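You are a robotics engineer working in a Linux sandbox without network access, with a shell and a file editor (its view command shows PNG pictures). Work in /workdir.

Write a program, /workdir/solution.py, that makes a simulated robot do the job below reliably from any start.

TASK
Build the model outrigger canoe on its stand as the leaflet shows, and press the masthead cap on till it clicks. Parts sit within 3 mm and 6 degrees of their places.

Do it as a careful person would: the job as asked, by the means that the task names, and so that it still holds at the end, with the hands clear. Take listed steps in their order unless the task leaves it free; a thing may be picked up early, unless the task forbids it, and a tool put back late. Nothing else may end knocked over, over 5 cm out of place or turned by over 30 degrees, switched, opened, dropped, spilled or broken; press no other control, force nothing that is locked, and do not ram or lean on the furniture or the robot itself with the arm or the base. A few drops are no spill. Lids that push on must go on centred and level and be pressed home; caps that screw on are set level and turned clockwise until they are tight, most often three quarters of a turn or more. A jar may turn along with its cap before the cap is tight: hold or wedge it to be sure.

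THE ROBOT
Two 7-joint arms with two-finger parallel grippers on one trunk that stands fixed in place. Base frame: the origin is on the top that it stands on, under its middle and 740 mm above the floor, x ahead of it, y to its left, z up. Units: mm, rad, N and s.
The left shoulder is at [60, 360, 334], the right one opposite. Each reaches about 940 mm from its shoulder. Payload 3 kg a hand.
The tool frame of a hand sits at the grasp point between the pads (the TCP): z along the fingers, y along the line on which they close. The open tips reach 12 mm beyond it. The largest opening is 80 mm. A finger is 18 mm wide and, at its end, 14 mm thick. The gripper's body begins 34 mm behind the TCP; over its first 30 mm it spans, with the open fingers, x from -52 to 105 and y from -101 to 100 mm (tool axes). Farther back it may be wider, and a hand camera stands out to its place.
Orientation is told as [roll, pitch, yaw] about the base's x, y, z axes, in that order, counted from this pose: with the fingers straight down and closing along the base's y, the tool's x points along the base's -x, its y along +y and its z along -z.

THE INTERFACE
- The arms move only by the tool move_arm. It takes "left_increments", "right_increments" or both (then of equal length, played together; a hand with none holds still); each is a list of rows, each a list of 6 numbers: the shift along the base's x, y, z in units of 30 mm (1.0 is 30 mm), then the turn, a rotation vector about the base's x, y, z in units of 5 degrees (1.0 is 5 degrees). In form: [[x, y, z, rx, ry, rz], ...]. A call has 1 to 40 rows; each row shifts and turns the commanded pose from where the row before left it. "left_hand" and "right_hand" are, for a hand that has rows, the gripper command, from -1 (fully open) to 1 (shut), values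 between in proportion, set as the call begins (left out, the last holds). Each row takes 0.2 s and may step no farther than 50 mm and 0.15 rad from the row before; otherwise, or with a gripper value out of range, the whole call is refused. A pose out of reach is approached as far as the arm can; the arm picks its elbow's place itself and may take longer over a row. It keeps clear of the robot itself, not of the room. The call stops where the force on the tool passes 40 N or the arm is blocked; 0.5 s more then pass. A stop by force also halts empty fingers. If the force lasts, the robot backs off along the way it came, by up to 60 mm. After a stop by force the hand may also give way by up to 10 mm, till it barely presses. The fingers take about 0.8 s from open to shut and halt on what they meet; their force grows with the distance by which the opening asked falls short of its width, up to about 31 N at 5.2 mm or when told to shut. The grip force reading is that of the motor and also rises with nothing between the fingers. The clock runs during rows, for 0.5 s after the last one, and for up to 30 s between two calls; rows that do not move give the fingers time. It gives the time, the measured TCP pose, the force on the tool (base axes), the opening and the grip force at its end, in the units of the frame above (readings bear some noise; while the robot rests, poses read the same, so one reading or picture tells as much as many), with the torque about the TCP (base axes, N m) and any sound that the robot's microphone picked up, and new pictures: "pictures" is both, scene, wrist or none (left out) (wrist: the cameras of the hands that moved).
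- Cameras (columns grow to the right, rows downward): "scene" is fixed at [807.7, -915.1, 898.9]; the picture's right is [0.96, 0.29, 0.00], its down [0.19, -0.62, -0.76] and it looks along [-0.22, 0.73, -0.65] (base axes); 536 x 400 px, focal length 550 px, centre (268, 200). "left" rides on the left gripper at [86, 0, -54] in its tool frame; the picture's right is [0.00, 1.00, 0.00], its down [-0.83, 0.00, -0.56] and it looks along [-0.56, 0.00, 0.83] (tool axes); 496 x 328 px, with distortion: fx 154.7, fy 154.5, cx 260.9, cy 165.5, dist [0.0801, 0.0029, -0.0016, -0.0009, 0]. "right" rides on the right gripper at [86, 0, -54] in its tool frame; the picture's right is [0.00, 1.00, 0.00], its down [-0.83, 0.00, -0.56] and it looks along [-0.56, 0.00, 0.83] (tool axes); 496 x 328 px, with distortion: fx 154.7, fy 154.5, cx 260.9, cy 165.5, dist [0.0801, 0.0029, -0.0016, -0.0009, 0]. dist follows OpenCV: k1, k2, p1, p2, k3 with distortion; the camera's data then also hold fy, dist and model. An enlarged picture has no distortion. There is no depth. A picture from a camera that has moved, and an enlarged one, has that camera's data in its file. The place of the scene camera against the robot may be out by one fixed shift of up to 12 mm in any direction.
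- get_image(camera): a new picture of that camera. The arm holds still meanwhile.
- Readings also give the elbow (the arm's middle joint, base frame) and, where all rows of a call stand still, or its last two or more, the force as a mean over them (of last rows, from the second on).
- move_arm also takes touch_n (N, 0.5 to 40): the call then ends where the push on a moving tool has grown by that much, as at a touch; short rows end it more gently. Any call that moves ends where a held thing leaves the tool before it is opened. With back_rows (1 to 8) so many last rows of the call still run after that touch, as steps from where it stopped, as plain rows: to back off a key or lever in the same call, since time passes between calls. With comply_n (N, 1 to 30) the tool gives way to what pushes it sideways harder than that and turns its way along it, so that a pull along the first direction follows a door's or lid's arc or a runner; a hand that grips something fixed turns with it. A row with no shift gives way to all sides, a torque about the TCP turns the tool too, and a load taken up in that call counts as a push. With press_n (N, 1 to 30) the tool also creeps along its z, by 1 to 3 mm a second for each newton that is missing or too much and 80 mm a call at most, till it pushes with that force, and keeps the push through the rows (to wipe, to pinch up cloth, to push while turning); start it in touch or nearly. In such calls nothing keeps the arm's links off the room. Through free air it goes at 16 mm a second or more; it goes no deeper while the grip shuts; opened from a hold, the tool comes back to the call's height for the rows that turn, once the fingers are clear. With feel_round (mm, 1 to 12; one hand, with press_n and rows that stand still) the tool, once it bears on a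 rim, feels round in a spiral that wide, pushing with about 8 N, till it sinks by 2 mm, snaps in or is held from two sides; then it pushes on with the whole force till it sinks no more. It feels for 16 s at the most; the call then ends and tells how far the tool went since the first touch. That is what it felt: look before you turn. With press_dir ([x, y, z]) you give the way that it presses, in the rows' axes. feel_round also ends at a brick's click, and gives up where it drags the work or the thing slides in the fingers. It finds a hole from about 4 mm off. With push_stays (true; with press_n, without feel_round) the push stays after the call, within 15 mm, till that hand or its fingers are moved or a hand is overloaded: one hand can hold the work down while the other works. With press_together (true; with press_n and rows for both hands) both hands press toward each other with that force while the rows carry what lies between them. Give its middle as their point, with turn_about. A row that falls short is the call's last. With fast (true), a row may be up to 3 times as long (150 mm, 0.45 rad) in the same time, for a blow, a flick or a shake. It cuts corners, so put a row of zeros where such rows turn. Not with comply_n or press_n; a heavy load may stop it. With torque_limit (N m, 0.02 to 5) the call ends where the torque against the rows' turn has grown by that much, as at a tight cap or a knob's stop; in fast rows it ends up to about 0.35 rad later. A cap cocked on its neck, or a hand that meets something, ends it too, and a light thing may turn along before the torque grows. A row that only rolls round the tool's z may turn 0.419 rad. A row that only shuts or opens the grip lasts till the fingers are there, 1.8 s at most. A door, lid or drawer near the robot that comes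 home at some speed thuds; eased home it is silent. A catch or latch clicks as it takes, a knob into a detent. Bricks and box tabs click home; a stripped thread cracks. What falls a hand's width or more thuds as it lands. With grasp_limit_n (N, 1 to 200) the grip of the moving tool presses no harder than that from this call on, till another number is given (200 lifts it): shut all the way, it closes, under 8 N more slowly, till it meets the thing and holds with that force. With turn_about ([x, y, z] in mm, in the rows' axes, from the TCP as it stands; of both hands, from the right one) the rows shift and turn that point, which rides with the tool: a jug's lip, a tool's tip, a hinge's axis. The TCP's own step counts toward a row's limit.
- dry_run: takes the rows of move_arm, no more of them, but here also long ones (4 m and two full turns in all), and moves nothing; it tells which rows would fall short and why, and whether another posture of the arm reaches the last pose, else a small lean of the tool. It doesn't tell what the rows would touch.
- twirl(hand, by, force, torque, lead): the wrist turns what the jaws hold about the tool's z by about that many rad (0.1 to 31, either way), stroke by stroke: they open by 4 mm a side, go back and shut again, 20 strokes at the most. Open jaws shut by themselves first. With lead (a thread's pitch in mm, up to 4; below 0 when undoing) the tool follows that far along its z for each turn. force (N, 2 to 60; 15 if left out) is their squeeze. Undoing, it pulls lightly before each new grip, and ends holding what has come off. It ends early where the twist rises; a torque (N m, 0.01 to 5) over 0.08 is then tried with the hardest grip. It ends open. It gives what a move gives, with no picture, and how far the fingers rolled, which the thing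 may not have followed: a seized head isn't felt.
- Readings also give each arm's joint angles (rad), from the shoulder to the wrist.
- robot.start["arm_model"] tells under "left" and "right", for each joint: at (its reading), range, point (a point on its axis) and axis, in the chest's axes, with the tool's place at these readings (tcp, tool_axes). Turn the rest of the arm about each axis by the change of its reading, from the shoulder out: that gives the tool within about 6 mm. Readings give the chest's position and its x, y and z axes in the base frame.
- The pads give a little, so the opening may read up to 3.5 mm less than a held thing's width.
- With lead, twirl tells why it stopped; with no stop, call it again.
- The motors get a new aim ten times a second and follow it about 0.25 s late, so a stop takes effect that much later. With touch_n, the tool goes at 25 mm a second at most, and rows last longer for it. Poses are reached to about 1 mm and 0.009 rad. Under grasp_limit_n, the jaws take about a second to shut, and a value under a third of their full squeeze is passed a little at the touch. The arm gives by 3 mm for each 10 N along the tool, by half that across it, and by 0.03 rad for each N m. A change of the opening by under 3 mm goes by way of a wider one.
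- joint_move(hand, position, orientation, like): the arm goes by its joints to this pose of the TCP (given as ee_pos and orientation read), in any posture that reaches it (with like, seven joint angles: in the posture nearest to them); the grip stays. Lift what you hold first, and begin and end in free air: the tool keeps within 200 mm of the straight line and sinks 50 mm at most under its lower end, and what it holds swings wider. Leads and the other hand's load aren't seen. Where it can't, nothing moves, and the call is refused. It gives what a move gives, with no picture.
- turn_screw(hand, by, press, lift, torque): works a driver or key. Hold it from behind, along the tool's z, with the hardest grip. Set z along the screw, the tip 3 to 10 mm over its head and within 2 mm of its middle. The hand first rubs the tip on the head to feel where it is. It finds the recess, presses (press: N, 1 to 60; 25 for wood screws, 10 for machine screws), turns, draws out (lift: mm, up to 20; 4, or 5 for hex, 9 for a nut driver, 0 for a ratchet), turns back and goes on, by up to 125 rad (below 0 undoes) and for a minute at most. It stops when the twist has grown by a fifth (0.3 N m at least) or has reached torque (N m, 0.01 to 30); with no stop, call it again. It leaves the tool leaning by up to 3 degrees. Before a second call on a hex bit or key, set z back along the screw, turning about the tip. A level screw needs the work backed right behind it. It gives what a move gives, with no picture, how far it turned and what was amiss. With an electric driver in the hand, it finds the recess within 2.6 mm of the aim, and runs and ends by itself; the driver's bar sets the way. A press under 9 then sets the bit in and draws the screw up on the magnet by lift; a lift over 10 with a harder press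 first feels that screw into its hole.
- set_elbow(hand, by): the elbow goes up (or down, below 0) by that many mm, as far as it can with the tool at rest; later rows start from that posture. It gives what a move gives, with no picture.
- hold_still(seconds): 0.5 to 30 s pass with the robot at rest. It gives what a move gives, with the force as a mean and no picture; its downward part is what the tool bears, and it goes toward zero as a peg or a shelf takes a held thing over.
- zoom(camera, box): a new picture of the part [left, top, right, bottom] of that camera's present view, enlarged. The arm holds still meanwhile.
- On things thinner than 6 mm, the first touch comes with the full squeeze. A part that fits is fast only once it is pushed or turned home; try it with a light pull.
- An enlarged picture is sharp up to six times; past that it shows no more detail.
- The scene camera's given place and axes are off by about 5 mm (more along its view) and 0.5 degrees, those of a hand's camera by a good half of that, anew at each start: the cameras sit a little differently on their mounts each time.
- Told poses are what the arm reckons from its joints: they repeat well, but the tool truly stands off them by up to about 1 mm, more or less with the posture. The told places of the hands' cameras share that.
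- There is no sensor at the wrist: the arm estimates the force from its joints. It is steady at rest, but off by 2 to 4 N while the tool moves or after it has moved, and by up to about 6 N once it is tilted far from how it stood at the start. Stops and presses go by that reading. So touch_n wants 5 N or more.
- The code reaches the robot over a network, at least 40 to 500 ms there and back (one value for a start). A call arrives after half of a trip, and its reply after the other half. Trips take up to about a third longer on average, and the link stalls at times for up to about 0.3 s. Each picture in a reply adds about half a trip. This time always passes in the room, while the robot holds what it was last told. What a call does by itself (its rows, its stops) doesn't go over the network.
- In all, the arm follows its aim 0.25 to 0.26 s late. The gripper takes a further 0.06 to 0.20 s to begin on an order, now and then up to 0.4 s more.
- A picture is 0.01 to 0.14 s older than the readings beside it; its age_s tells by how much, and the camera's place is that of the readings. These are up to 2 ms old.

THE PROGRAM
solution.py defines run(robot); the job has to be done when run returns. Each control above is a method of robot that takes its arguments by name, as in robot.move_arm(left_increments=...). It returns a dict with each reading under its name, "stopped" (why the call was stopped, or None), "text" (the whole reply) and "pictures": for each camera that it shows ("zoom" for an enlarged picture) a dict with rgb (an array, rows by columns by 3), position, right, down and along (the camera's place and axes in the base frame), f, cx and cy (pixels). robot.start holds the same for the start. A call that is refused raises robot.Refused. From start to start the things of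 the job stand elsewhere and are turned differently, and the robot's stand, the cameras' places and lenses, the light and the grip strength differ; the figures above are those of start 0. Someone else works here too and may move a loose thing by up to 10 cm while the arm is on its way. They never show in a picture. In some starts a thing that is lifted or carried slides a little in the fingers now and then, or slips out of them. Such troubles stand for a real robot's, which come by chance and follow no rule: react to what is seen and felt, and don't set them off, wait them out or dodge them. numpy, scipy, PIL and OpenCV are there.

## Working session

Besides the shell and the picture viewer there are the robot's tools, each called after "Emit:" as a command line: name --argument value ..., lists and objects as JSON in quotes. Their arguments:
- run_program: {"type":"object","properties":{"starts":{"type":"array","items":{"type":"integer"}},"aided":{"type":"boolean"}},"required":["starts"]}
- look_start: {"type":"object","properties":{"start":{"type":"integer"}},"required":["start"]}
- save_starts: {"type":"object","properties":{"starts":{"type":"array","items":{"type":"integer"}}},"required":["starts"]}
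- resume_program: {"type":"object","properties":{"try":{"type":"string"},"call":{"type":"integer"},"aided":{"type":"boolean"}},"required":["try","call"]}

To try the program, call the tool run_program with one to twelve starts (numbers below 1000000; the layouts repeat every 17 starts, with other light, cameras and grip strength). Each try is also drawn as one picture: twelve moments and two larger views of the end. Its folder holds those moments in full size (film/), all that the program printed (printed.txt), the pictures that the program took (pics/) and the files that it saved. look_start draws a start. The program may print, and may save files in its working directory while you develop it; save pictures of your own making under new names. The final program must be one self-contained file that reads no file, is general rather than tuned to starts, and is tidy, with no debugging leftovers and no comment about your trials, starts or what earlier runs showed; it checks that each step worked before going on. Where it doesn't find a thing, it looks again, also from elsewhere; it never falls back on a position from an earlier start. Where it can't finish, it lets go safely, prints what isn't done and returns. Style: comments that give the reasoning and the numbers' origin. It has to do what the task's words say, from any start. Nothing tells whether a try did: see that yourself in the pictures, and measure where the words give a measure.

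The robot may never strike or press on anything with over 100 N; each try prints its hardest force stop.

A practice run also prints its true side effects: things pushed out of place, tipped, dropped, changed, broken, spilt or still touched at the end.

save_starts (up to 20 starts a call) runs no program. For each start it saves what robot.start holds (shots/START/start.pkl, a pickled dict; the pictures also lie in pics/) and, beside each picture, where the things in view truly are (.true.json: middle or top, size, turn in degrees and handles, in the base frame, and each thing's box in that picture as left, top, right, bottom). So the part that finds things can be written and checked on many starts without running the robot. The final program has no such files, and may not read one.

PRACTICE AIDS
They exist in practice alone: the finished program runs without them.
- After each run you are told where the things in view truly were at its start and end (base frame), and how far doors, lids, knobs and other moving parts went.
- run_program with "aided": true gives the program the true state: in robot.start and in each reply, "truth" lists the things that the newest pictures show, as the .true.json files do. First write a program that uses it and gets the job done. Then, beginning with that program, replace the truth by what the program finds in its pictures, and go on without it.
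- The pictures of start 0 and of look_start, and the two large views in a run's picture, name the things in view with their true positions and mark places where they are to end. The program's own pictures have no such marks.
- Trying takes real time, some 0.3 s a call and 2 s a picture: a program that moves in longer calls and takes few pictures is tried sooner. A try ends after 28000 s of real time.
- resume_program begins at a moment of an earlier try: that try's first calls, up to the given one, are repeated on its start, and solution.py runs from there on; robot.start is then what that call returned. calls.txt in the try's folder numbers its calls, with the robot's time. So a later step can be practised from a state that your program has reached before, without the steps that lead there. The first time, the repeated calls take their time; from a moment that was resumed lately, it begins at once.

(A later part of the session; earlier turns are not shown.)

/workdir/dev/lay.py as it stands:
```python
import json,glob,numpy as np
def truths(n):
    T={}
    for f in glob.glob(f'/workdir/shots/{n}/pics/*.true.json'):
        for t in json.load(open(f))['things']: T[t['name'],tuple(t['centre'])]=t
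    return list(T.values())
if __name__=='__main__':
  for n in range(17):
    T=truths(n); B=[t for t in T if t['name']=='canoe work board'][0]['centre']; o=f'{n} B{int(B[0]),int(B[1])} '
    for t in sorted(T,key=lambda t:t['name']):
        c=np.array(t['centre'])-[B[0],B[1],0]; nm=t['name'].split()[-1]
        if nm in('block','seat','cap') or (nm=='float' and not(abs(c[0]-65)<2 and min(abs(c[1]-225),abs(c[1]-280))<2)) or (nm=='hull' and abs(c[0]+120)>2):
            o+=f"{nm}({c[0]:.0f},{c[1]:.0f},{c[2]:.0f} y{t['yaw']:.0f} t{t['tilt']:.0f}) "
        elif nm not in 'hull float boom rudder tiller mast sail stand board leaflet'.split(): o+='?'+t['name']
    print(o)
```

```bash
cd /workdir && cat src/50_arm.py src/55_plan.py src/60_bench.py
```

```text
# ----------------------------------------------------------------------------------------------
# One arm with its hand and camera.
# ----------------------------------------------------------------------------------------------

class Trouble(Exception):
    """Something did not go as planned; the message says what was seen or felt."""


class Dropped(Trouble):
    """A part has fallen, and may have knocked others."""


class Arm:
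    OPEN = 80.0

    def __init__(self, robot, side):
        self.robot, self.side = robot, side
        start = robot.start
        chest = pose(start["chest position"], np.transpose(start["chest axes"]))
        self.chain = Chain(start["arm_model"][side], chest)
        self.read(start)
        self.aim = self.tool                # rows count from the last aim, not from the tool
        self.lens = start["pictures"][side]
        self.mount = inverse(self.tool) @ told_pose(self.lens)
        self.grey = None                    # the board's colour in this camera
        self.station = None                 # stands for the present pose once the arm is at rest
        # Out of the other arm's way, and higher than anything on the table.
        self.outward = np.sign(self.chain.points[0, 1])
        self.parking = pose(self.chain.points[0] * (1, 1, 0) + (330, 70 * self.outward, 370), DOWN)
        self.is_parked = False

    def read(self, reply):
        self.reply = reply
        log_reply(reply)
        axes = Rotation.from_euler("xyz", reply[self.side + "_orientation"]).as_matrix() @ DOWN
        self.tool = pose(reply[self.side + "_ee_pos"], axes)
        self.joints = np.array(reply[self.side + "_joint angles"])
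        self.force = np.array(reply[self.side + "_force"])
        self.gap = reply[self.side + "_finger_gap"]

    def call(self, control, **arguments):
        try:
            self.read(control(**arguments))
        except self.robot.Refused as refusal:
            raise Trouble(f"the {self.side} arm refused: {refusal}") from refusal

    def move(self, path, gap=None, **options):
        """Goes through the poses of path, one a row. Gives why it was stopped, or None."""
        self.station, self.is_parked = None, False
        if gap is not None:
            options[self.side + "_hand"] = float(np.clip(1 - 2 * gap / self.OPEN, -1, 1))
        for first in range(0, len(path), 40):
            aims = [self.aim, *path[first:first + 40]]
            rows = [np.r_[(b - a)[:3, 3] / 30, turn_of(b[:3, :3] @ a[:3, :3].T) / 5].tolist()
                    for a, b in zip(aims, aims[1:])]
            self.call(self.robot.move_arm, **{self.side + "_increments": rows}, **options)
            if self.reply["stopped"] or "press_n" in options:   # either one shifts the robot's aim
                self.aim = self.tool
                return self.reply["stopped"]
            self.aim = aims[-1]
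        return None

    def travel(self, *legs, gap=None):
        """Moves through free air. The arm lags by a row and a half, so it waits at each corner."""
        stopped = self.move([tool for leg in legs for tool in leg + leg[-1:] * 2], gap)
        miss = np.linalg.norm((self.aim - self.tool)[:3, 3])
        if stopped or miss > 12:
            self.aim = self.tool
            raise Trouble(f"the {self.side} arm did not arrive: {stopped or f'{miss:.0f} mm short'}")

    def ease_to(self, target, start, **options):
        """Comes to target in stages, from start mm (a vector) beside it.

        Friction leaves the tool up to 2.5 mm off its aim, and by much the same as long as it keeps
        going one way. So each stage aims off by what the stage before it missed."""
        lead = np.eye(4)
        for share in (1, 0.6, 0.3, 0):
            path = line(self.aim, shifted(target, share * start) @ lead, 5)
            stopped = self.move(path + path[-1:], **options)
            if stopped:
                return stopped
            lead = inverse(self.tool) @ self.aim
        log("  eased", (self.tool - target)[:3, 3], difference(target, self.tool)[3:], (self.aim - self.tool)[:3, 3])
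        return None

    def open(self, gap):
        self.move([self.aim] * 3, gap)

    def settle(self):
        """The arm creeps on for a second or so after a move; pictures need it at rest."""
        for _ in range(0 if self.station else 5):
            before = self.tool
            self.read(self.robot.hold_still(seconds=0.5))
            if np.abs(difference(before, self.tool)).max() < 0.25:
                break
        self.station = self.station or object()

    def straighten(self):
        """Undoes the twist that the upper arm and forearm gather from move to move."""
        like = self.joints * (0, 1, 0, 1, 0, 1, 0)
        self.call(self.robot.joint_move, hand=self.side, position=self.parking[:3, 3].tolist(),
                  orientation=[0, 0, 0], like=like.tolist())
        self.aim, self.station, self.is_parked = self.parking, None, True

    def look(self, points=None, load=None):
        """A picture that is enlarged as far as it can be with these points in it."""
        self.settle()
        where = self.tool @ self.mount
        size = np.array(self.lens["rgb"].shape[1::-1], float)
        low, span = np.zeros(2), size
        if points is not None:
            local = apply(inverse(where), points)
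            slopes = np.clip(local[:, :2] / np.maximum(local[:, 2:], 1), -2, 2)
            slopes *= 1 + self.lens.get("dist", [0])[0] * (slopes ** 2).sum(1, keepdims=True)
            pixels = np.clip(slopes * self.lens["f"] + (self.lens["cx"], self.lens["cy"]), 0, size)
            span = size * np.clip((np.ptp(pixels, axis=0) / size).max(), 1 / 6, 1)
            low = np.clip((pixels.min(0) + pixels.max(0) - span) / 2, 0, size - span)
        reply = self.robot.zoom(camera=self.side, box=np.r_[low, low + span].round().tolist())
        hand = [Thing("fingers", fingers_shape(round(self.gap)), self.tool)]
        if load:
            hand.append(Thing(load.name, load.shape, load.pose))
        return View(reply["pictures"]["zoom"], where, self.grey, hand, self.station)


def around(points, margin):
    """The points, each moved by margin along and against every axis."""
    return (np.reshape(points, (-1, 1, 3)) + margin * np.vstack([np.eye(3), -np.eye(3)])).reshape(-1, 3)


# ----------------------------------------------------------------------------------------------
# Choosing a grip that suits both where a part lies and where it has to go.
# ----------------------------------------------------------------------------------------------

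APPROACH = 30.0             # mm along the fingers by which the hand comes and leaves
PLAYS = (16.0, 10.0, 6.0)   # how much wider than a part the fingers open, as the room allows


def backed(tool, by=APPROACH):
    return tool @ pose(-by * Z)


class End:
    """One end of a carry: what each grip costs with the part in each of some poses."""

    def __init__(self, arm, kind, poses, relief):
        self.kind, self.poses, self.relief = kind, poses, relief
        grips, widths, _ = kind.grips
        self.costs = np.full((len(poses), len(grips)), np.inf)
        self.gaps = {}
        # A first sieve: the corners of the fingertips and of the plug box, the camera and the palm.
        palm = np.vstack([box(*PALM_BOXES[k]) for k in range(3)])
        for costs, where in zip(self.costs, poses):
            tools = where @ grips
            lean = angle(tools[:, :3, 2], -Z)
            # The last joint is in mid range with the camera turned 45 degrees off the shoulder.
            easy = turn(-45 * arm.outward * Z) @ unit((arm.chain.points[0] - where[:3, 3]) * (1, 1, 0))
            for width in np.unique(widths):
                k = np.flatnonzero((widths == width) & (lean < 92))
                k = k[relief.room(apply(tools[k], palm), PALM_MARGIN) >= 0]
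                tips = np.vstack([box(*spans) for spans in finger_boxes(width + PLAYS[-1])[::3]])
                k = k[relief.room(apply(tools[k], tips), FINGER_MARGIN) >= 0]
                costs[k] = lean[k] / 120 + (lean[k] / 70) ** 2 + angle(tools[k, :3, 0], easy) / 500

    def tool(self, which, grip):
        return self.poses[which] @ self.kind.grips[0][grip]

    def examine(self, which, grip):
        """Tries the whole hand there, once, and raises the cost if it is cramped or does not fit."""
        if (which, grip) in self.gaps:
            return False
        tool, width = self.tool(which, grip), self.kind.grips[1][grip]
        way = np.array([backed(tool, by) for by in (0, 8, 18, APPROACH)])
        palm = apply(way[::3], PALM_SKIN)
        gap, cost = None, np.inf
        if self.relief.room(palm, PALM_MARGIN).min() >= 0:
            for narrow, play in enumerate(PLAYS):
                room = min(self.relief.room(apply(way, finger_skin(g)), FINGER_MARGIN).min()
                           for g in (width, width + play))
                if room >= 0:
                    gap = width + play
                    cost = (0.25 * narrow + 0.2 * max(0, 1 - room)
                            + 0.4 * (self.relief.room(palm, 2 * PALM_MARGIN).min() < 0))
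                    break
        self.gaps[which, grip] = gap
        self.costs[which, grip] += cost
        return True

    def rule_out(self, which, grip):
        """If the arm cannot take up one grip, it cannot take up those turned the same way."""
        axes = self.kind.grips[0][:, :3, :3]
        self.costs[which, (axes * axes[grip]).sum((1, 2)) > 2.999] = np.inf


@functools.lru_cache(maxsize=None)
def fouls(kind, grip):
    """Whether anything but the pads would touch the part, in the grip or on the way there."""
    tool, width = kind.grips[0][grip], kind.grips[1][grip]
    return any(kind.shape.touches(apply(backed(tool, by), finger_skin(width + 2)), 0.5)
               or kind.shape.touches(apply(backed(tool, by), PALM_SKIN), PALM_MARGIN)
               for by in (0, 15, APPROACH))


def laden_skin(shape, held):
    """The outside of the hand together with a shape that it holds (tool frame)."""
    return np.vstack([HAND_SKIN, apply(held, np.vstack([shape.skin(400)[0], shape.corners]))])


class Plan:
    """The cheapest way for an arm to carry a part to one of some goals; found tells if there is any."""

    def __init__(self, arm, part, goals, others):
        kind, relief, all_around = part.kind, Relief(others), Relief(others + [part])
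        grips, widths, costs = kind.grips
        pick = End(arm, kind, kind.squared(part.pose) @ kind.twins, relief)
        for tool in part.misses:        # what has failed once is tried again only as a last resort
            alike = ((pick.poses[:, None] @ grips)[..., :3, :3] * tool[:3, :3]).sum((2, 3)) > 2.8
            pick.costs += 1.5 * alike
        put = End(arm, kind, [kind.squared(goal) for goal in goals], relief)
        live = np.flatnonzero(np.isfinite(pick.costs.min(0) + put.costs.min(0)))
        self.arm, self.found, routes = arm, False, 0
        while len(live) and routes < 60 and not self.found:
            totals = costs[live] + pick.costs[:, live].min(0) + put.costs[:, live].min(0)
            grip, self.cost = live[totals.argmin()], totals.min()
            live = live[np.isfinite(totals)]
            a, b = pick.costs[:, grip].argmin(), put.costs[:, grip].argmin()
            if not len(live) or fouls(kind, grip):
                live = live[live != grip]
                continue
            if pick.examine(a, grip) or put.examine(b, grip):
                continue
            routes += 1
            grasp, release = pick.tool(a, grip), put.tool(b, grip)
            coming = route(arm.chain, arm.joints, arm.aim, backed(grasp), all_around, HAND_SKIN)
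            joints = coming and arm.chain.trace(coming[2], [grasp], relief)
            if joints is None:
                pick.rule_out(a, grip)
                continue
            going = route(arm.chain, joints, grasp, release, relief,
                          laden_skin(kind.shape, inverse(grips[grip])))
            if not going or arm.chain.trace(going[2], [backed(release)], relief) is None:
                put.rule_out(b, grip)
                continue
            self.found, self.grip, self.width = True, grips[grip], widths[grip]
            self.origin, self.goal, self.goal_index = pick.poses[a], put.poses[b], b
            self.pick_gap, self.put_gap = pick.gaps[a, grip], put.gaps[b, grip]
            log("plan", arm.side, part.name, "cost", self.cost, "grip", self.grip[:3, 3], self.width, self.pick_gap, self.put_gap, yaw_and_lean(grasp), yaw_and_lean(release), "high", going[1][-1][2, 3], "tries", routes, len(pick.gaps))


# ----------------------------------------------------------------------------------------------
# The bench: both arms, and where everything is.
# ----------------------------------------------------------------------------------------------

FLAT = np.array([1, 1, 0.01, 0.01, 0.01, 0.25])     # spread of a big thing that lies flat, per mm
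SEEN = 0.65     # fits to the thing itself score 0.8 and more, fits to other edges about 0.2 to 0.5


class Bench:
    def __init__(self, robot):
        self.arms = [Arm(robot, side) for side in ("left", "right")]
        self.board, self.stand = Thing("board", BOARD), Thing("stand", STAND)
        self.leaflet = Thing("leaflet", LEAFLET)
        # Big parts come first: once they are known, their paints no longer mislead.
        self.parts = [Part(kind) for kind in (SAIL, HULL, FLOAT, FLOAT, MAST, BOOM, BOOM, RUDDER,
                                              BLOCK, TILLER, SEAT, CAP)]

    def others(self, *left_out):
        return [thing for thing in (self.board, self.stand, self.leaflet, *self.parts)
                if thing.pose is not None and thing not in left_out]

    def by_nearness(self, point):
        return sorted(self.arms, key=lambda arm: np.linalg.norm(arm.chain.points[0] - point)
                      - 60 * (not arm.is_parked))

    # Moving about. Only one arm is out at a time, so the two never meet.

    def go(self, arm, target, gap=Arm.OPEN):
        way = route(arm.chain, arm.joints, arm.aim, target, Relief(self.others()), HAND_SKIN)
        if way is None:
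            return False
        for other in self.arms:
            if other is not arm:
                self.park(other)
        up, across, _ = way
        if np.linalg.norm(up[-1] - arm.aim) > 1:
            arm.travel(up)
        arm.travel(across, line(across[-1], target, 20), gap=gap)
        return True

    def park(self, arm):
        if not arm.is_parked:
            if not self.go(arm, arm.parking):
                arm.travel(line(arm.aim, shifted(arm.aim, (arm.parking - arm.aim)[2, 3] * Z)))
            arm.straighten()

    # The first look round.

    def survey(self):
        for arm in self.arms:
            arm.travel(line(arm.aim, shifted(arm.aim, (arm.parking - arm.aim)[2, 3] * Z)))
            arm.travel(line(arm.aim, arm.parking), gap=Arm.OPEN)
            arm.straighten()
        wide = [arm.look() for arm in self.arms]
        self.board.pose = find_board(wide)
        self.stand.pose = self.board.pose @ STAND_ON_BOARD
        bare = [[(x, y, BOARD_TOP) for x in range(-150, 151, 10)]
                for y in range(-340, 341, 10) if abs(y) > 110]
        for arm, view in zip(self.arms, wide):
            colours, inside = from_above(view, view.rgb, apply(self.board.pose, bare))
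            arm.grey = view.grey = np.median(colours[inside], 0)
        Fit([self.board, self.stand], wide, [], 8 * FLAT)
        views = []
        for arm in self.arms:
            views += self.calibrate(arm)
            self.park(arm)
        views += [view for arm in self.arms for view in self.tiles(arm)]
        Fit([self.board], views[:8], [self.stand], 0.5 * FLAT, search=False)
        self.find_leaflet([arm.look() for arm in self.arms])
        for kind in dict.fromkeys(part.kind for part in self.parts):
            for part, home in zip([p for p in self.parts if p.kind is kind], kind.homes):
                if choose(part, [self.board.pose @ home], Evidence(views, self.others(part)), 1.5) < SEEN:
                    part.pose = None
        for part in self.parts:
            if part.pose is None:
                self.guess(part, views)
        return views

    def tiles(self, arm):
        """Four pictures of the arm's half of the board and of the table round it."""
        return [arm.look(self.board.pose[:3, 3] + box(x, np.multiply(y, arm.outward), 0))
                for x in ((-330, -50), (-80, 200)) for y in ((-20, 290), (250, 560))]

    def find_leaflet(self, views):
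        evidence = Evidence(views, self.others())
        spot = self.board.pose[:3, 3] - 300 * X     # it stands between the board and the robot
        self.leaflet.pose = evidence.lay(LEAFLET, np.eye(3), spot)
        for mm in (15, 4):
            fit = Fit([self.leaflet], views, self.others(), mm * FLAT)
        log("leaflet", self.leaflet.middle, turn_of(self.leaflet.pose[:3, :3]), fit.score)

    def calibrate(self, arm):
        """Finds how the camera truly sits on its hand, from four views of the stand.

        The stand lies level at a known height, which gives the camera's height and tilt; turning
        the hand gives its offset, and shifting the hand gives its turn."""
        views, tools, fits = [], [], []
        for yaw in (30, -30, -90, -150):
            axes = turn(yaw * arm.outward * Z) @ DOWN
            # 235 mm keeps the fingertips over the sail, wherever that may be.
            tool = pose(self.stand.pose[:3, 3] * (1, 1, 0) + 30 * axes[:, 0] + 235 * Z, axes)
            if not views:
                arm.travel(line(arm.aim, shifted(tool, 100 * Z)))
            arm.travel(line(arm.aim, tool))
            views.append(arm.look(around(self.stand.corners, 15)))
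            tools.append(arm.tool)
            both = [self.stand, self.board]
            Fit(both, views[-1:], [], (6, 6, 4, 0.4, 0.4, 1.5), self.stand.pose)
            fit = Fit(both[:1], views[-1:], both, (3, 3, 3, 1, 1, 1), self.stand.pose, search=False)
            if fit.score > 0.5:
                fits.append((arm.tool, inverse(views[-1].pose) @ self.stand.pose,
                             fit.covariance + np.diag([Fit.ARM_ERROR] * 3 + [0.06] * 3) ** 2))
        if len(fits) < 3:
            raise Trouble(f"the {arm.side} camera does not make out the stand")
        level = upright((*self.stand.pose[:2, 3], STAND_ON_BOARD[2, 3]),
                        turn_of(self.stand.pose[:3, :3])[2])

        def unpack(x):
            return arm.mount @ pose(x[:3], turn(x[3:6])), level @ upright((*x[6:8], 0), x[8])

        def misses(x):
            mount, stand = unpack(x)
            return np.concatenate([x[:6] / (3, 3, 6, 0.4, 0.4, 0.4)] + [
                np.linalg.solve(np.linalg.cholesky(covariance), difference(tool @ mount @ seen, stand))
                for tool, seen, covariance in fits])

        x = least_squares(misses, np.zeros(9), loss="soft_l1").x
        arm.mount, self.stand.pose = unpack(x)
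        log("mount", x, self.stand.pose[:3, 3], len(fits))
        self.board.pose = self.stand.pose @ inverse(STAND_ON_BOARD)
        for view, tool in zip(views, tools):
            view.pose = tool @ arm.mount
        return views

    # Looking for one part.

    def leads(self, part, views):
        """Poses near which the views suggest the part, the likeliest first."""
        evidence, relief = Evidence(views, self.others(part)), Relief(self.others(part))
        spots = evidence.spots(part.kind, relief, self.board.pose[:2, 3] - (80, 0), (300, 620), 4)
        matches = [ways_to_lie(part.kind, spot, evidence, relief)[0] for spot in spots]
        log("leads", part.name, [(worth, apply(where, part.shape.middle)) for worth, where in matches])
        return [where for worth, where in sorted(matches, key=lambda m: -m[0]) if worth > 0.05]

    def guess(self, part, views):
        """A first idea of where a loose part is, so that the arms keep clear of it."""
        part.pose = next(iter(self.leads(part, views)), None)

    def vantages(self, arm, thing):
        """Tool poses from which the camera sees a thing, the best first."""
        relief, others = Relief(self.others()), self.others(thing)
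        points, normals, _ = thing.shape.skin(160)
        points, normals = apply(thing.pose, points), normals @ thing.pose[:3, :3].T
        options = []
        for yaw, far in itertools.product(range(0, 360, 30), (0, 50, 120, 200)):
            axes = turn(yaw * Z) @ DOWN
            # 25 degrees off plumb is well clear of the fingers, which begin at 50.
            distance = far + 140 + thing.shape.radius / 2
            eye = thing.middle + distance * (turn(25 * axes[:, 1]).T @ Z)
            tool = pose(eye - axes @ arm.mount[:3, 3], axes)
            if relief.room(apply(tool, HAND_SKIN), TRAVEL_MARGIN) > 10:
                sights = (points - eye)[((points - eye) * normals).sum(1) < 0]
                fingers = Thing("fingers", fingers_shape(Arm.OPEN), tool)
                hidden = cast(others + [fingers], eye, unit(sights))[0] < np.linalg.norm(sights, axis=1) - 3
                options.append((3 * hidden.mean() + far / 150 + angle(axes[:, 0], arm.aim[:3, 0]) / 300, tool))
        return [tool for _, tool in sorted(options, key=lambda option: option[0])]

    def close_views(self, thing, margin, arm=None):
        """Two close pictures of a thing, from sides that are at least 60 degrees apart."""
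        arm, views = arm or self.by_nearness(thing.middle)[0], []
        for _ in range(2):
            for tool in self.vantages(arm, thing):
                if (not views or angle(tool[:3, 0], arm.aim[:3, 0]) > 75) and self.go(arm, tool):
                    views.append(arm.look(around(thing.corners, margin)))
                    break
        return views

    def inspect(self, part):
        """Looks closely at where a part is thought to be. Tells whether it is there."""
        before = part.pose
        part.views = self.close_views(part, 22)
        evidence, relief = Evidence(part.views, self.others(part)), Relief(self.others(part))
        spot = next(evidence.spots(part.kind, relief, part.middle[:2], (25, 25), 1))
        matches = ways_to_lie(part.kind, spot, evidence, relief)
        guesses = [where for worth, where in matches[:12] if worth > max(0.0, matches[0][0] - 0.2)]
        choose(part, [before] + guesses, evidence, 3)
        score = choose(part, [part.pose], evidence, 1.5)
        log("inspect", part.name, score, part.middle, part.pose[:3, 2], turn_of(part.pose[:3, :3]))
        dump("inspect", part, part.views, self)
        if score < SEEN:
            part.pose = before
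        return score >= SEEN

    def sweeps(self, last_seen):
        """Sets of pictures in which to look for a part: from here, from afar, then from all round."""
        for arm in self.arms:
            if not arm.is_parked and last_seen is not None:
                self.go(arm, shifted(arm.aim, max(0, 240 - arm.aim[2, 3]) * Z))
                yield [arm.look(around(last_seen, 150) * (1, 1, 0))]
        for arm in self.arms:
            self.park(arm)
        yield [view for arm in self.arms for view in self.tiles(arm)]
        for arm in self.arms:
            for x, y, yaw in ((60, 100, -150), (60, 400, -150), (-60, 200, 70)):
                place = self.board.pose[:3, 3] + (x, y * arm.outward, 330)
                if self.go(arm, pose(place, turn(yaw * arm.outward * Z) @ DOWN)):
                    yield self.tiles(arm)

    def locate(self, part):
        """Makes sure where a part is now, searching farther and farther if it has moved."""
        last_seen = None if part.pose is None else part.middle
        if last_seen is not None and self.inspect(part):
            return
        tried = []
        for views in self.sweeps(last_seen):
            for lead in self.leads(part, views)[:3]:
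                part.pose = lead
                if sum(np.linalg.norm(part.middle - other) < 12 for other in tried) < 2:
                    tried.append(part.middle)
                    if self.inspect(part):
                        return
        part.pose = None
        raise Trouble(f"the {part.name} is nowhere to be seen")
```

```bash
cd /workdir && cat src/65_carry.py src/70_build.py; ls runs; cat dev/ed.py dev/lg.sh
```

```text
# ----------------------------------------------------------------------------------------------
# Handling one part.
# ----------------------------------------------------------------------------------------------

TOUCH = 12.0        # N; the arm's force reading is off by up to 6 N, and this harms no part
HOVER = 14.0        # mm between a carried part and whatever it is to go on or into


class Carry:
    """One part, from the moment the hand comes for it until the hand has let go."""

    def __init__(self, bench, part, plan):
        self.bench, self.part, self.plan, self.arm = bench, part, plan, plan.arm
        self.held = None        # the part's pose in the tool frame, while it is between the pads

    def check(self, stopped):
        """Follows the part after a move, and passes on why that move was stopped."""
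        if stopped:
            self.arm.settle()
        self.part.pose = self.arm.tool @ self.held
        if self.arm.gap < 1.5:
            self.held = None
            raise Dropped(f"the {self.part.name} has slipped out of the fingers")
        return stopped

    def move_to(self, tool, step, **options):
        return self.check(self.arm.move(line(self.arm.aim, tool, step), **options))

    def pick(self):
        arm, part, plan, bench = self.arm, self.part, self.plan, self.bench
        part.pose = plan.origin
        if not bench.go(arm, backed(part.pose @ plan.grip), plan.pick_gap):
            raise Trouble(f"there is no way to the {part.name}")
        view = arm.look(around(part.corners, 6))
        fit = Fit([part], [view], bench.others(), slack(part.shape, 1))
        log("ready", fit.score, fit.count, fit.change)
        has_moved = fit.score < SEEN - 0.1 or np.abs(fit.change[:3]).max() > 4
        fit.undo()
        dump("ready", part, [view], bench)
        if has_moved:
            raise Trouble(f"the {part.name} is no longer where it was")
        Fit([part], part.views + [view], bench.others(), slack(part.shape, 1), search=False)
        part.pose = part.kind.twin_of(part.pose, plan.origin)
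        grasp = part.pose @ plan.grip
        part.misses.append(grasp)
        stopped = arm.ease_to(grasp, -20 * grasp[:3, 2], touch_n=TOUCH)
        if stopped and np.linalg.norm(difference(grasp, arm.tool)[:3]) > 2:
            raise Trouble(f"the fingers met something on their way to the {part.name}")
        arm.move([arm.aim] * 4, gap=0)
        log("gripped", arm.gap, plan.width, difference(grasp, arm.tool), arm.force)
        if not -3.5 < arm.gap - plan.width < 2:     # the pads give by up to 3.5 mm
            gap = arm.gap
            arm.open(plan.pick_gap)
            raise Trouble(f"the fingers shut to {gap:.0f} mm on the {part.name}")
        # The pads centre and square the part; along them it stays as it lay.
        off = difference(grasp, arm.tool) * (1, 0, 1, 0, 1, 0)
        self.held = inverse(plan.grip @ pose(off[:3], turn(off[3:])))
        if self.move_to(shifted(arm.aim, 24 * Z), 4):       # the deepest holders are 20 mm deep
            raise Trouble(f"the {part.name} does not come free")
        part.misses.clear()
        self.look_at_part()

    def look_at_part(self):
        """Measures how the part sits in the hand: it may have slid or swung between the pads."""
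        arm, part = self.arm, self.part
        arm.settle()
        self.check(None)
        views = [arm.look(around(part.corners, 5))]
        if part.kind in (MAST, SAIL):       # their keys are small beside the whole
            views.append(arm.look(around(apply(part.pose, part.kind.keys), 25)))
        fits = []
        for mm in (1, 4, 9):
            spread = (mm, 0.4, mm, 0.7, 2.5 * mm, 0.7 * np.sqrt(mm))
            fit = Fit([part], views, self.bench.others(), spread, arm.tool @ pose(PAD_MIDDLE * Z))
            fits.append((fit.score - mm / 200, part.pose))      # a long slide needs better proof
            if mm == 1 or fits[-1][0] > fits[0][0]: log("in hand", mm, fit.score, fit.count, fit.change, np.sqrt(np.diag(fit.covariance))[[0, 2, 4]], arm.gap)
            fit.undo()
        score, where = max(fits, key=lambda fit: fit[0])
        if score > SEEN - 0.15:
            part.pose, self.held = where, inverse(arm.tool) @ where
        dump("hand", part, views, self.bench)
        if score <= SEEN - 0.15:
            raise Trouble(f"the {part.name} does not sit squarely between the pads")

    def tool_for(self, goal):
        """The tool pose that brings the part to goal, turned as it was planned."""
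        return self.part.kind.twin_of(goal, self.plan.goal) @ inverse(self.held)

    def bring_to(self, tool):
        arm = self.arm
        way = route(arm.chain, arm.joints, arm.aim, tool, Relief(self.bench.others(self.part)),
                    laden_skin(self.part.shape, self.held))
        if way is None:
            raise Trouble(f"there is no way to carry the {self.part.name}")
        up, across, _ = way
        stopped = self.check(arm.move(line(arm.aim, up[-1], 20) + up[-1:] * 2 + across + across[-1:] * 2))
        if stopped:
            raise Trouble(f"carrying the {self.part.name} was stopped: {stopped}")

    def bring_over(self, goal, height):
        """Carries the part to a height over goal, and makes sure that the hand has room there."""
        self.bring_to(shifted(self.tool_for(goal), height * Z))
        self.look_at_part()
        tool = self.tool_for(goal)
        hand = np.vstack([finger_skin(self.plan.width), PALM_SKIN])
        if Relief(self.bench.others(self.part)).room(apply(tool, hand), 0) < -1.5:
            raise Trouble(f"the {self.part.name} has slid so far that the hand would not fit")
        if self.move_to(shifted(tool, height * Z), 10):
            raise Trouble(f"the {self.part.name} met something on its way down")

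    def set_down(self, tool):
        """Lowers the part to 3 mm under where it should bear; the arm gives that much at 10 N."""
        if not self.check(self.arm.ease_to(shifted(tool, 8 * Z), 8 * Z, touch_n=TOUCH)):
            self.move_to(shifted(self.arm.aim, -10 * Z), 1.5, touch_n=TOUCH)
        self.let_go()

    def put_back(self):
        tool = self.plan.origin @ inverse(self.held)
        if np.linalg.norm((tool - self.arm.tool)[:2, 3]) > 3:
            self.bring_to(shifted(tool, 30 * Z))
            self.check(self.arm.ease_to(shifted(tool, 22 * Z), 8 * Z, touch_n=TOUCH))
        self.set_down(tool)

    def let_go(self):
        self.arm.open(self.plan.width + PLAYS[-1])
        self.held = None
        self.arm.move(line(self.arm.aim, backed(self.arm.aim), 5), gap=self.plan.put_gap)


# ----------------------------------------------------------------------------------------------
# Building.
# ----------------------------------------------------------------------------------------------

class Place:
    """Where a part belongs: on the parts in some other places, or on the stand."""

    def __init__(self, kind, bearers, position, yaw=0):
        self.kind, self.bearers, self.on_bearer = kind, bearers, upright(position, yaw)
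        self.part = None


def leaflet_places():
    """The places in the leaflet's order. Its first step is the stand, which is set up already."""
    hull = Place(HULL, [], (0, 0, 0))
    floats = [Place(FLOAT, [], (0, y, 0)) for y in (-80, 80)]
    booms = [Place(BOOM, [hull, *floats], (x, 0, DECK), 90) for x in (60, -60)]
    seat, block = Place(SEAT, [hull], (-99, 0, DECK)), Place(BLOCK, [hull], (8, 0, DECK))
    rudder = Place(RUDDER, [hull], (-153, 0, DECK))
    tiller = Place(TILLER, [rudder], (0, 0, 20))
    mast = Place(MAST, [block], (0, 0, 0))
    sail = Place(SAIL, [mast], (0, 0, 135))
    cap = Place(CAP, [mast], (0, 0, 162 - CAP.depth))
    return [hull, *floats, *booms, seat, block, rudder, tiller, mast, sail, cap]


class Builder(Bench):
    TRIES = 8       # for each place

    def __init__(self, robot):
        super().__init__(robot)
        self.places = leaflet_places()
        self.carry = None

    def model(self):
        return [self.stand] + [place.part for place in self.places if place.part]

    def bearers(self, place):
        return [bearer.part for bearer in place.bearers] or [self.stand]

    def goal(self, place):
        """The pose of a seated part, from where its bearers are seen to be."""
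        first, *floats = self.bearers(place)
        base = first.kind.twin_of(first.pose, self.stand.pose) if place.bearers else first.pose
        goal = base @ place.on_bearer
        if floats:      # a boom has to meet their pins too: share out the misfit
            pins = [goal[:3, 3]] + [apply(FLOAT.twin_of(part.pose, base), place.on_bearer[:3, 3])
                                    for part in floats]
            goal = pose(np.average(pins, 0, (2, 1, 1)),
                        swing(goal[:3, 0], pins[2] - pins[1]) @ goal[:3, :3])
        return goal

    def fit_model(self, views, centre):
        """The arms are true to about 1 mm only, so the model is measured anew from each posture."""
        fit = Fit(self.model(), views, self.others(), (1.2, 1.2, 0.5, 0.1, 0.1, 0.3), pose(centre))
        log("model", fit.score, fit.count, fit.change)
        if fit.score < 0.5:
            fit.undo()

    def fit_seated(self, part, views):
        """Measures a part within the play that it has in its place."""
        if part.kind is MAST:       # it rocks about its foot
            fit = Fit([part], views, self.others(), (0.2, 0.2, 0.3, 1, 1, 0.1), part.pose)
        else:
            fit = Fit([part], views, self.others(), slack(part.shape, 0.8) * (1, 1, 0.3, 0.5, 0.5, 1.5))
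        log("seated", part.name, fit.score, fit.count, fit.change, np.sqrt(np.diag(fit.covariance)))
        if fit.score < 0.5:
            fit.undo()

    def look_at_place(self, carry, place):
        """The part in the hand hides its own place, so the hand steps aside, to either side."""
        arm, hover, views = carry.arm, carry.arm.aim, []
        keys = apply(self.goal(place), place.kind.keys + place.kind.depth * Z)
        region = around(keys, {HULL: 110, FLOAT: 50, SEAT: 35, BLOCK: 35}.get(place.kind, 24))
        relief, skin = Relief(self.others(carry.part)), laden_skin(carry.part.shape, carry.held)
        for side in (28, -28, 0):
            aside = shifted(hover, side * unit(hover[:3, 1] * (1, 1, 0)))
            if not side or relief.room(apply(np.array(line(hover, aside, 7)), skin), 3).min() > 0:
                if carry.move_to(aside, 14):
                    raise Trouble(f"the {carry.part.name} met something over its place")
                arm.settle()
                carry.check(None)
                views.append(arm.look(region, carry.part))
        held, carry.part.pose = carry.part.pose, None       # each view knows where it was then
        self.fit_model(views, keys.mean(0))
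        for bearer in place.bearers:
            self.fit_seated(bearer.part, views)
        dump("mate", self.bearers(place)[0], views, self)
        carry.part.pose = held

    def insert(self, carry, place):
        arm, part, depth = carry.arm, carry.part, place.kind.depth
        carry.bring_over(self.goal(place), depth + HOVER)
        for attempt in range(4):
            self.look_at_place(carry, place)
            carry.look_at_part()
            goal = self.goal(place)
            seat, way = carry.tool_for(goal), goal[:3, 2]
            stopped = carry.check(arm.ease_to(shifted(seat, (depth + 2) * way), 9 * way, touch_n=TOUCH))
            if not stopped:
                # Aiming 3 mm too deep presses it home with about 7 N.
                carry.move_to(shifted(arm.aim, -(depth + 5) * way), 1.5, touch_n=TOUCH)
            log("down", (arm.tool - seat)[:3, 3], arm.force)
            if (arm.tool - seat)[2, 3] > 2 and attempt:
                carry.check(arm.move([arm.aim] * 3, press_n=TOUCH, press_dir=(-way).tolist(), feel_round=4))
                log("felt", (arm.tool - seat)[:3, 3], arm.force, arm.reply["text"][:300])
            carry.look_at_part()
            proud = (apply(part.kind.twin_of(part.pose, goal), part.kind.keys) - apply(goal, part.kind.keys)) @ way
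            log("proud", proud, part.offset_from(goal))
            if part.kind is CAP and proud.max() < depth - 2:
                for k in range(12):
                    stopped = carry.move_to(shifted(arm.aim, -1.5 * way), 0.75)
                    log("cap", (arm.tool - seat)[:3, 3], arm.force)
                    if abs(arm.force[2]) > 30 or stopped:
                        break
                carry.look_at_part()
                log("capped", difference(goal, part.pose))
                return
            if proud.max() < 2:
                return
            carry.move_to(shifted(seat, (depth + HOVER) * way), 4)
        raise Trouble(f"the {part.name} does not go into its place")

    def plan(self, part, goals):
        for arm in self.by_nearness(part.middle):
            plan = Plan(arm, part, goals, self.others(part))
            if plan.found:
                return plan
        return None

    def free_spots(self, part):
        """Three places on the bare board with room for the part and, round it, for the hand."""
        heights = Relief(self.others(part)).heights
        bare, low = (cv2.distanceTransform(np.uint8(free), cv2.DIST_L2, 3)
                     for free in (np.abs(heights - BOARD_TOP) < 2, heights < 45))
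        worth = np.minimum(bare, part.shape.radius + 25) + np.minimum(low, 130) / 5
        cells = np.stack(np.indices(heights.shape), -1)
        for _ in range(3):
            cell = np.unravel_index(worth.argmax(), worth.shape)
            worth[np.abs(cells - cell).max(2) < 80] = 0
            yield (*(cell + Relief.CORNER), BOARD_TOP)

    def turn_over(self, part):
        """Lays a part down in the open, as near to upright as the hand can turn it in one go."""
        spots = [upright(spot, yaw) for spot in self.free_spots(part) for yaw in range(0, 360, 30)]
        for rest in part.kind.rests:
            plan = self.plan(part, spots @ part.shape.resting(rest))
            if plan:
                self.carry = carry = Carry(self, part, plan)
                carry.pick()
                carry.bring_over(plan.goal, HOVER + 4)
                carry.set_down(carry.tool_for(plan.goal))
                return
        raise Trouble(f"the hand has no room to grip the {part.name}")

    def fill(self, part, places):
        self.locate(part)
        twins = part.kind.twins
        plan = self.plan(part, np.concatenate([self.goal(place) @ twins for place in places]))
        if not plan:
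            self.turn_over(part)
            raise Trouble(f"no grip on the {part.name} suited its place, so it was laid down anew")
        place = places[plan.goal_index // len(twins)]
        self.carry = carry = Carry(self, part, plan)
        carry.pick()
        self.insert(carry, place)
        carry.move_to(shifted(carry.arm.aim, max(0, (carry.arm.tool - carry.arm.aim)[2, 3] - 1) * Z), 3)
        carry.let_go()
        part.pose = part.kind.twin_of(self.goal(place), part.pose)
        view = plan.arm.look(around(part.corners, 8))
        if part.kind is MAST:
            fit = Fit([part], [view], self.others(), (0.2, 0.2, 0.2, 1.5, 1.5, 0.1), part.pose)
        elif part.kind is SAIL:
            self.fit_seated(place.bearers[0].part, [view])
            part.pose = self.goal(place)
            fit = Fit([part], [view], self.others(), (1, 1, 0.5, 3, 3, 4), part.pose)
        else:
            fit = Fit([part], [view], self.others(), slack(part.shape, 1))
        log("placed", part.name, fit.score, fit.change, part.offset_from(self.goal(place)))
        dump("placed", part, [view], self)
        if part.kind not in (MAST, SAIL):
            fit.undo()
        place.part = part

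    def recover(self):
        if self.carry and self.carry.held is not None:
            try:
                self.carry.put_back()
            except Trouble as trouble:
                print(trouble)
                log("TROUBLE", trouble)

    def build(self):
        for kind in [place.kind for place in self.places]:
            for attempt in range(self.TRIES):
                parts = [p for p in self.parts if p.kind is kind and p not in self.model()]
                log("=====", kind.name, max(arm.reply["clock"] for arm in self.arms))
                try:
                    self.fill(parts[attempt % len(parts)],
                              [p for p in self.places if p.kind is kind and not p.part])
                    break
                except Trouble as trouble:
                    print(trouble)
                    log("TROUBLE", trouble)
                    self.recover()
                    if attempt == 3: return
            else:
                return


def run(robot):
    builder = Builder(robot)
    builder.survey()
    builder.build()
    for arm in builder.arms:
        builder.park(arm)
002_start1
003_start6
004_start7
005_start5
007_start5
008_start5
009_start5
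010_start0
010_start10
010_start13
010_start16
010_start2
010_start3
010_start4
011_start5
012_start0
012_start2
012_start4
012_start7
012_start8
013_start10
014_start0
014_start10
014_start2
014_start3
014_start4
014_start5
015_start2
016_start2
def sub(p,*pairs):
    p='/workdir/src/'+p; s=open(p).read()
    for a,b in zip(pairs[::2],pairs[1::2]):
        assert s.count(a)==1,(p,a,s.count(a)); s=s.replace(a,b)
    open(p,'w').write(s)
def between(p,a,b,new):
    p='/workdir/src/'+p; s=open(p).read(); i=s.index(a); j=s.index(b,i) if b else len(s)
    open(p,'w').write(s[:i]+new+s[j:])
#!/bin/sh
# lg.sh RUN PATTERN [width]
grep -hE "$2" /workdir/runs/$1/log.txt | cut -c1-${3:-150}
```

```bash
cd /workdir && ls runs/014_start2 | grep -v '^d[0-9]' ; ls runs/014_start2/film | head -20; cat dev/resume_head.py; cat dev/dd.py; cat /tmp/t4.py /tmp/t3.py; python3 dev/lay.py
```

```text
calls.txt
film
film.png
log.txt
pics
printed.txt
solution.py
00_0s.png
01_40s.png
02_79s.png
03_153s.png
04_218s.png
05_306s.png
06_425s.png
07_586s.png
08_806s.png
09_944s.png
10_1108s.png
11_1278s.png

def restore(robot, run, i, start, placed):
    import glob
    now=robot.start
    class Fake: pass
    f=Fake(); f.start=pickle.load(open(f'/workdir/shots/{start}/start.pkl','rb'))
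    b=Builder(f); D=[pickle.load(open(p,'rb')) for p in sorted(glob.glob(f'/workdir/runs/{run}/d*.pkl'))[:i]]
    mounts=[np.array([float(x) for x in l.split('(')[1].split(')')[0].split()]) for l in open(f'/workdir/runs/{run}/log.txt') if l.startswith('mount')]
    for a,x in zip(b.arms,mounts):
        a.robot=robot; a.read(now); a.aim=a.tool; a.mount=a.mount@pose(x[:3],turn(x[3:6])); a.is_parked=np.linalg.norm((a.tool-a.parking)[:3,3])<5
        for d in D:
            for v in d['views']:
                m=inverse(v['hands'][0][1])@v['pose']
                if np.abs(difference(m,a.mount)).max()<.1: a.mount=m; a.grey=v['grey']
    pool=[b.board,b.stand,b.leaflet]+b.parts
    for n,p in D[-1]['things']:
        t=[t for t in pool if t.name==n][0]; pool.remove(t); t.pose=p
    for pl in b.places[:placed]:
        pl.part=min([q for q in b.parts if q.kind is pl.kind],key=lambda q:np.linalg.norm((q.pose-b.goal(pl))[:3,3]))
    return b
def truth(robot,*names):
    T=robot.get_image(camera='scene').get('truth') or []
    if isinstance(T,dict): T=T.get('things') or sum([v if isinstance(v,list) else v['things'] for v in T.values()],[])
    return [(t['name'][-4:],t['centre'],t['yaw'],t['tilt']) for t in T if t['name'].split()[-1] in names]
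exec(open('/workdir/dev/world.py').read())
BY={k.name:k for k in KN.values()}; SHP={'board':BOARD,'stand':STAND,'leaflet':LEAFLET}
def rundir(r): return sorted(glob.glob(f'/workdir/runs/*{r}'))[-1]
def load(r,i):
    d=pickle.load(open(f'{rundir(r)}/d{i:03d}.pkl','rb')); T=[]
    for n,p in d['things']:
        t=Part(BY[n]) if n in BY else Thing(n,SHP[n]); t.pose=p; T.append(t)
    return T[d['which']],T,[unpack(v) for v in d['views']],d['tag']
def index(r):
    o=[]
    for f in sorted(glob.glob(rundir(r)+'/d*.pkl')):
        d=pickle.load(open(f,'rb')); o.append((int(f[-7:-4]),d['tag'],d['things'][d['which']][0]))
    return o
def show(r,ids,k=1.0,cols=3,all=False):
    ims=[]
    for i in ids:
        t,T,V,tag=load(r,i)
        for v in V:
            im=draw(v,T if all else [t],T,k); cv2.putText(im,f'{i} {tag} {t.name}',(3,12),0,.45,(255,255,255)); ims.append(im)
    sheet([ims[i:i+cols] for i in range(0,len(ims),cols)],'/workdir/pics/a.png')
if sys.argv[0].endswith('dd.py'):
    r=sys.argv[1]
    if len(sys.argv)==2: print(' '.join(f'{i}:{t}:{n}' for i,t,n in index(r)))
    else: show(r,[int(x) for x in sys.argv[2:] if x!='all'],all='all' in sys.argv)
exec(open('/workdir/dev/world.py').read())
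def builder(n,upto):
    fixed,parts=world(n); b=Builder(FakeRobot(n)); b.arms=arms(n); b.board,b.stand,b.leaflet=fixed; b.parts=parts
    for pl in b.places[:upto]:
        p=[q for q in parts if q.kind is pl.kind and q not in b.model()][0]; p.pose=b.goal(pl); pl.part=p
    return b
if __name__=='__main__':
    b=builder(0,11); part=[p for p in b.parts if p.kind is CAP][0]; print(part.pose, [angle(r[:,2],Z) for r in CAP.rests]); t=time.time()
    S=list(b.free_spots(part)); print(S,time.time()-t)
    spots=[upright(s,y) for s in S for y in range(0,360,30)]
    for rest in CAP.rests:
        pl=b.plan(part,spots@part.shape.resting(rest)); print(pl and pl.goal[:3,3],time.time()-t)
        if pl: break
    part.pose=pl.goal; b.plan(part,b.goal(b.places[11])@CAP.twins)
    for k in KINDS: print(k.name,[round(angle(r[:,2],Z)) for r in k.rests])
exec(open('/workdir/dev/world.py').read())
for n in map(int,sys.argv[1:]):
    fixed,parts=world(n); A=arms(n); print('== layout',n)
    for k,slots in ORDER:
        slots=list(slots)
        for p in sorted([p for p in parts if p.kind is k],key=lambda p:p.pose[2,2]):
            goals=np.concatenate([fixed[1].pose@s@k.twins for s in slots]); t=time.time()
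            for a in sorted(A,key=lambda a:np.linalg.norm(a.chain.points[0]-p.middle)):
                pl=Plan(a,p,goals,fixed+[q for q in parts if q is not p])
                if pl.found: break
                print('   none',a.side,p.name)
            if time.time()-t>3: print('   time',time.time()-t)
            if pl.found: p.pose=pl.goal; slots.pop(pl.goal_index//len(k.twins))
            else: p.pose=goals[0]; slots.pop(0)
0 B(455, 10) block(-68,-328,21 y15 t0) cap(-52,407,8 y-8 t132) float(69,430,29 y-158 t0) seat(-4,-349,17 y151 t0) 
1 B(555, -40) block(-105,-345,21 y-147 t0) cap(-17,276,21 y125 t0) float(57,376,29 y-4 t0) seat(-185,-312,12 y113 t19) 
2 B(555, -140) block(-22,-385,9 y-4 t0) cap(-13,356,21 y34 t0) float(92,448,10 y-138 t90) seat(-187,-350,11 y113 t18) 
3 B(555, 10) block(-98,-369,18 y-117 t20) cap(131,406,7 y39 t88) seat(-9,-207,17 y-145 t0) 
4 B(505, -90) hull(-156,-57,42 y-87 t0) block(21,-379,16 y-145 t16) cap(-71,34,21 y72 t0) seat(47,-201,17 y-55 t0) 
5 B(555, -140) block(-124,-367,19 y100 t24) cap(-67,3,21 y-19 t0) float(-163,283,41 y-88 t0) float(150,310,41 y101 t0) seat(-53,-193,17 y-111 t0) 
6 B(555, -90) block(-157,-371,18 y-119 t19) cap(-64,198,21 y123 t0) seat(-219,-257,5 y13 t0) 
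7 B(505, 10) block(110,-372,17 y-19 t22) cap(179,-58,9 y-129 t0) float(-17,345,41 y-108 t0) seat(-141,-415,5 y130 t0) 
8 B(505, 10) block(3,-373,15 y0 t27) cap(-70,260,21 y-96 t0) float(15,413,29 y26 t0) seat(-232,-277,5 y-49 t0) 
9 B(555, -90) block(135,-372,18 y-33 t20) cap(129,349,21 y89 t0) seat(-92,-370,12 y-97 t27) 
10 B(555, -40) block(-128,-355,21 y104 t0) cap(142,375,9 y-48 t0) seat(82,-204,17 y39 t0) 
11 B(505, 10) block(18,-401,9 y-173 t0) cap(186,294,9 y34 t0) seat(-68,-333,17 y-120 t0) 
12 B(555, 10) block(26,-201,21 y-48 t0) cap(40,387,9 y153 t0) float(127,407,30 y104 t3) seat(-233,-296,5 y-57 t0) 
13 B(555, 10) block(-139,-338,21 y39 t0) cap(78,373,8 y-176 t90) float(-36,388,30 y61 t5) seat(12,-195,17 y-174 t0) 
14 B(555, -140) hull(-149,-57,42 y86 t0) block(45,-391,9 y-157 t0) cap(-70,149,21 y-71 t0) float(7,359,41 y79 t0) seat(127,-370,12 y-9 t25) 
15 B(555, 10) block(-37,-367,18 y164 t27) cap(24,243,21 y-7 t0) float(41,410,29 y154 t0) seat(-216,-322,5 y94 t0) 
16 B(505, 10) hull(-83,-70,42 y-90 t0) block(106,-384,15 y32 t23) cap(-82,329,21 y-176 t0) seat(-125,-341,17 y-25 t0) 
```

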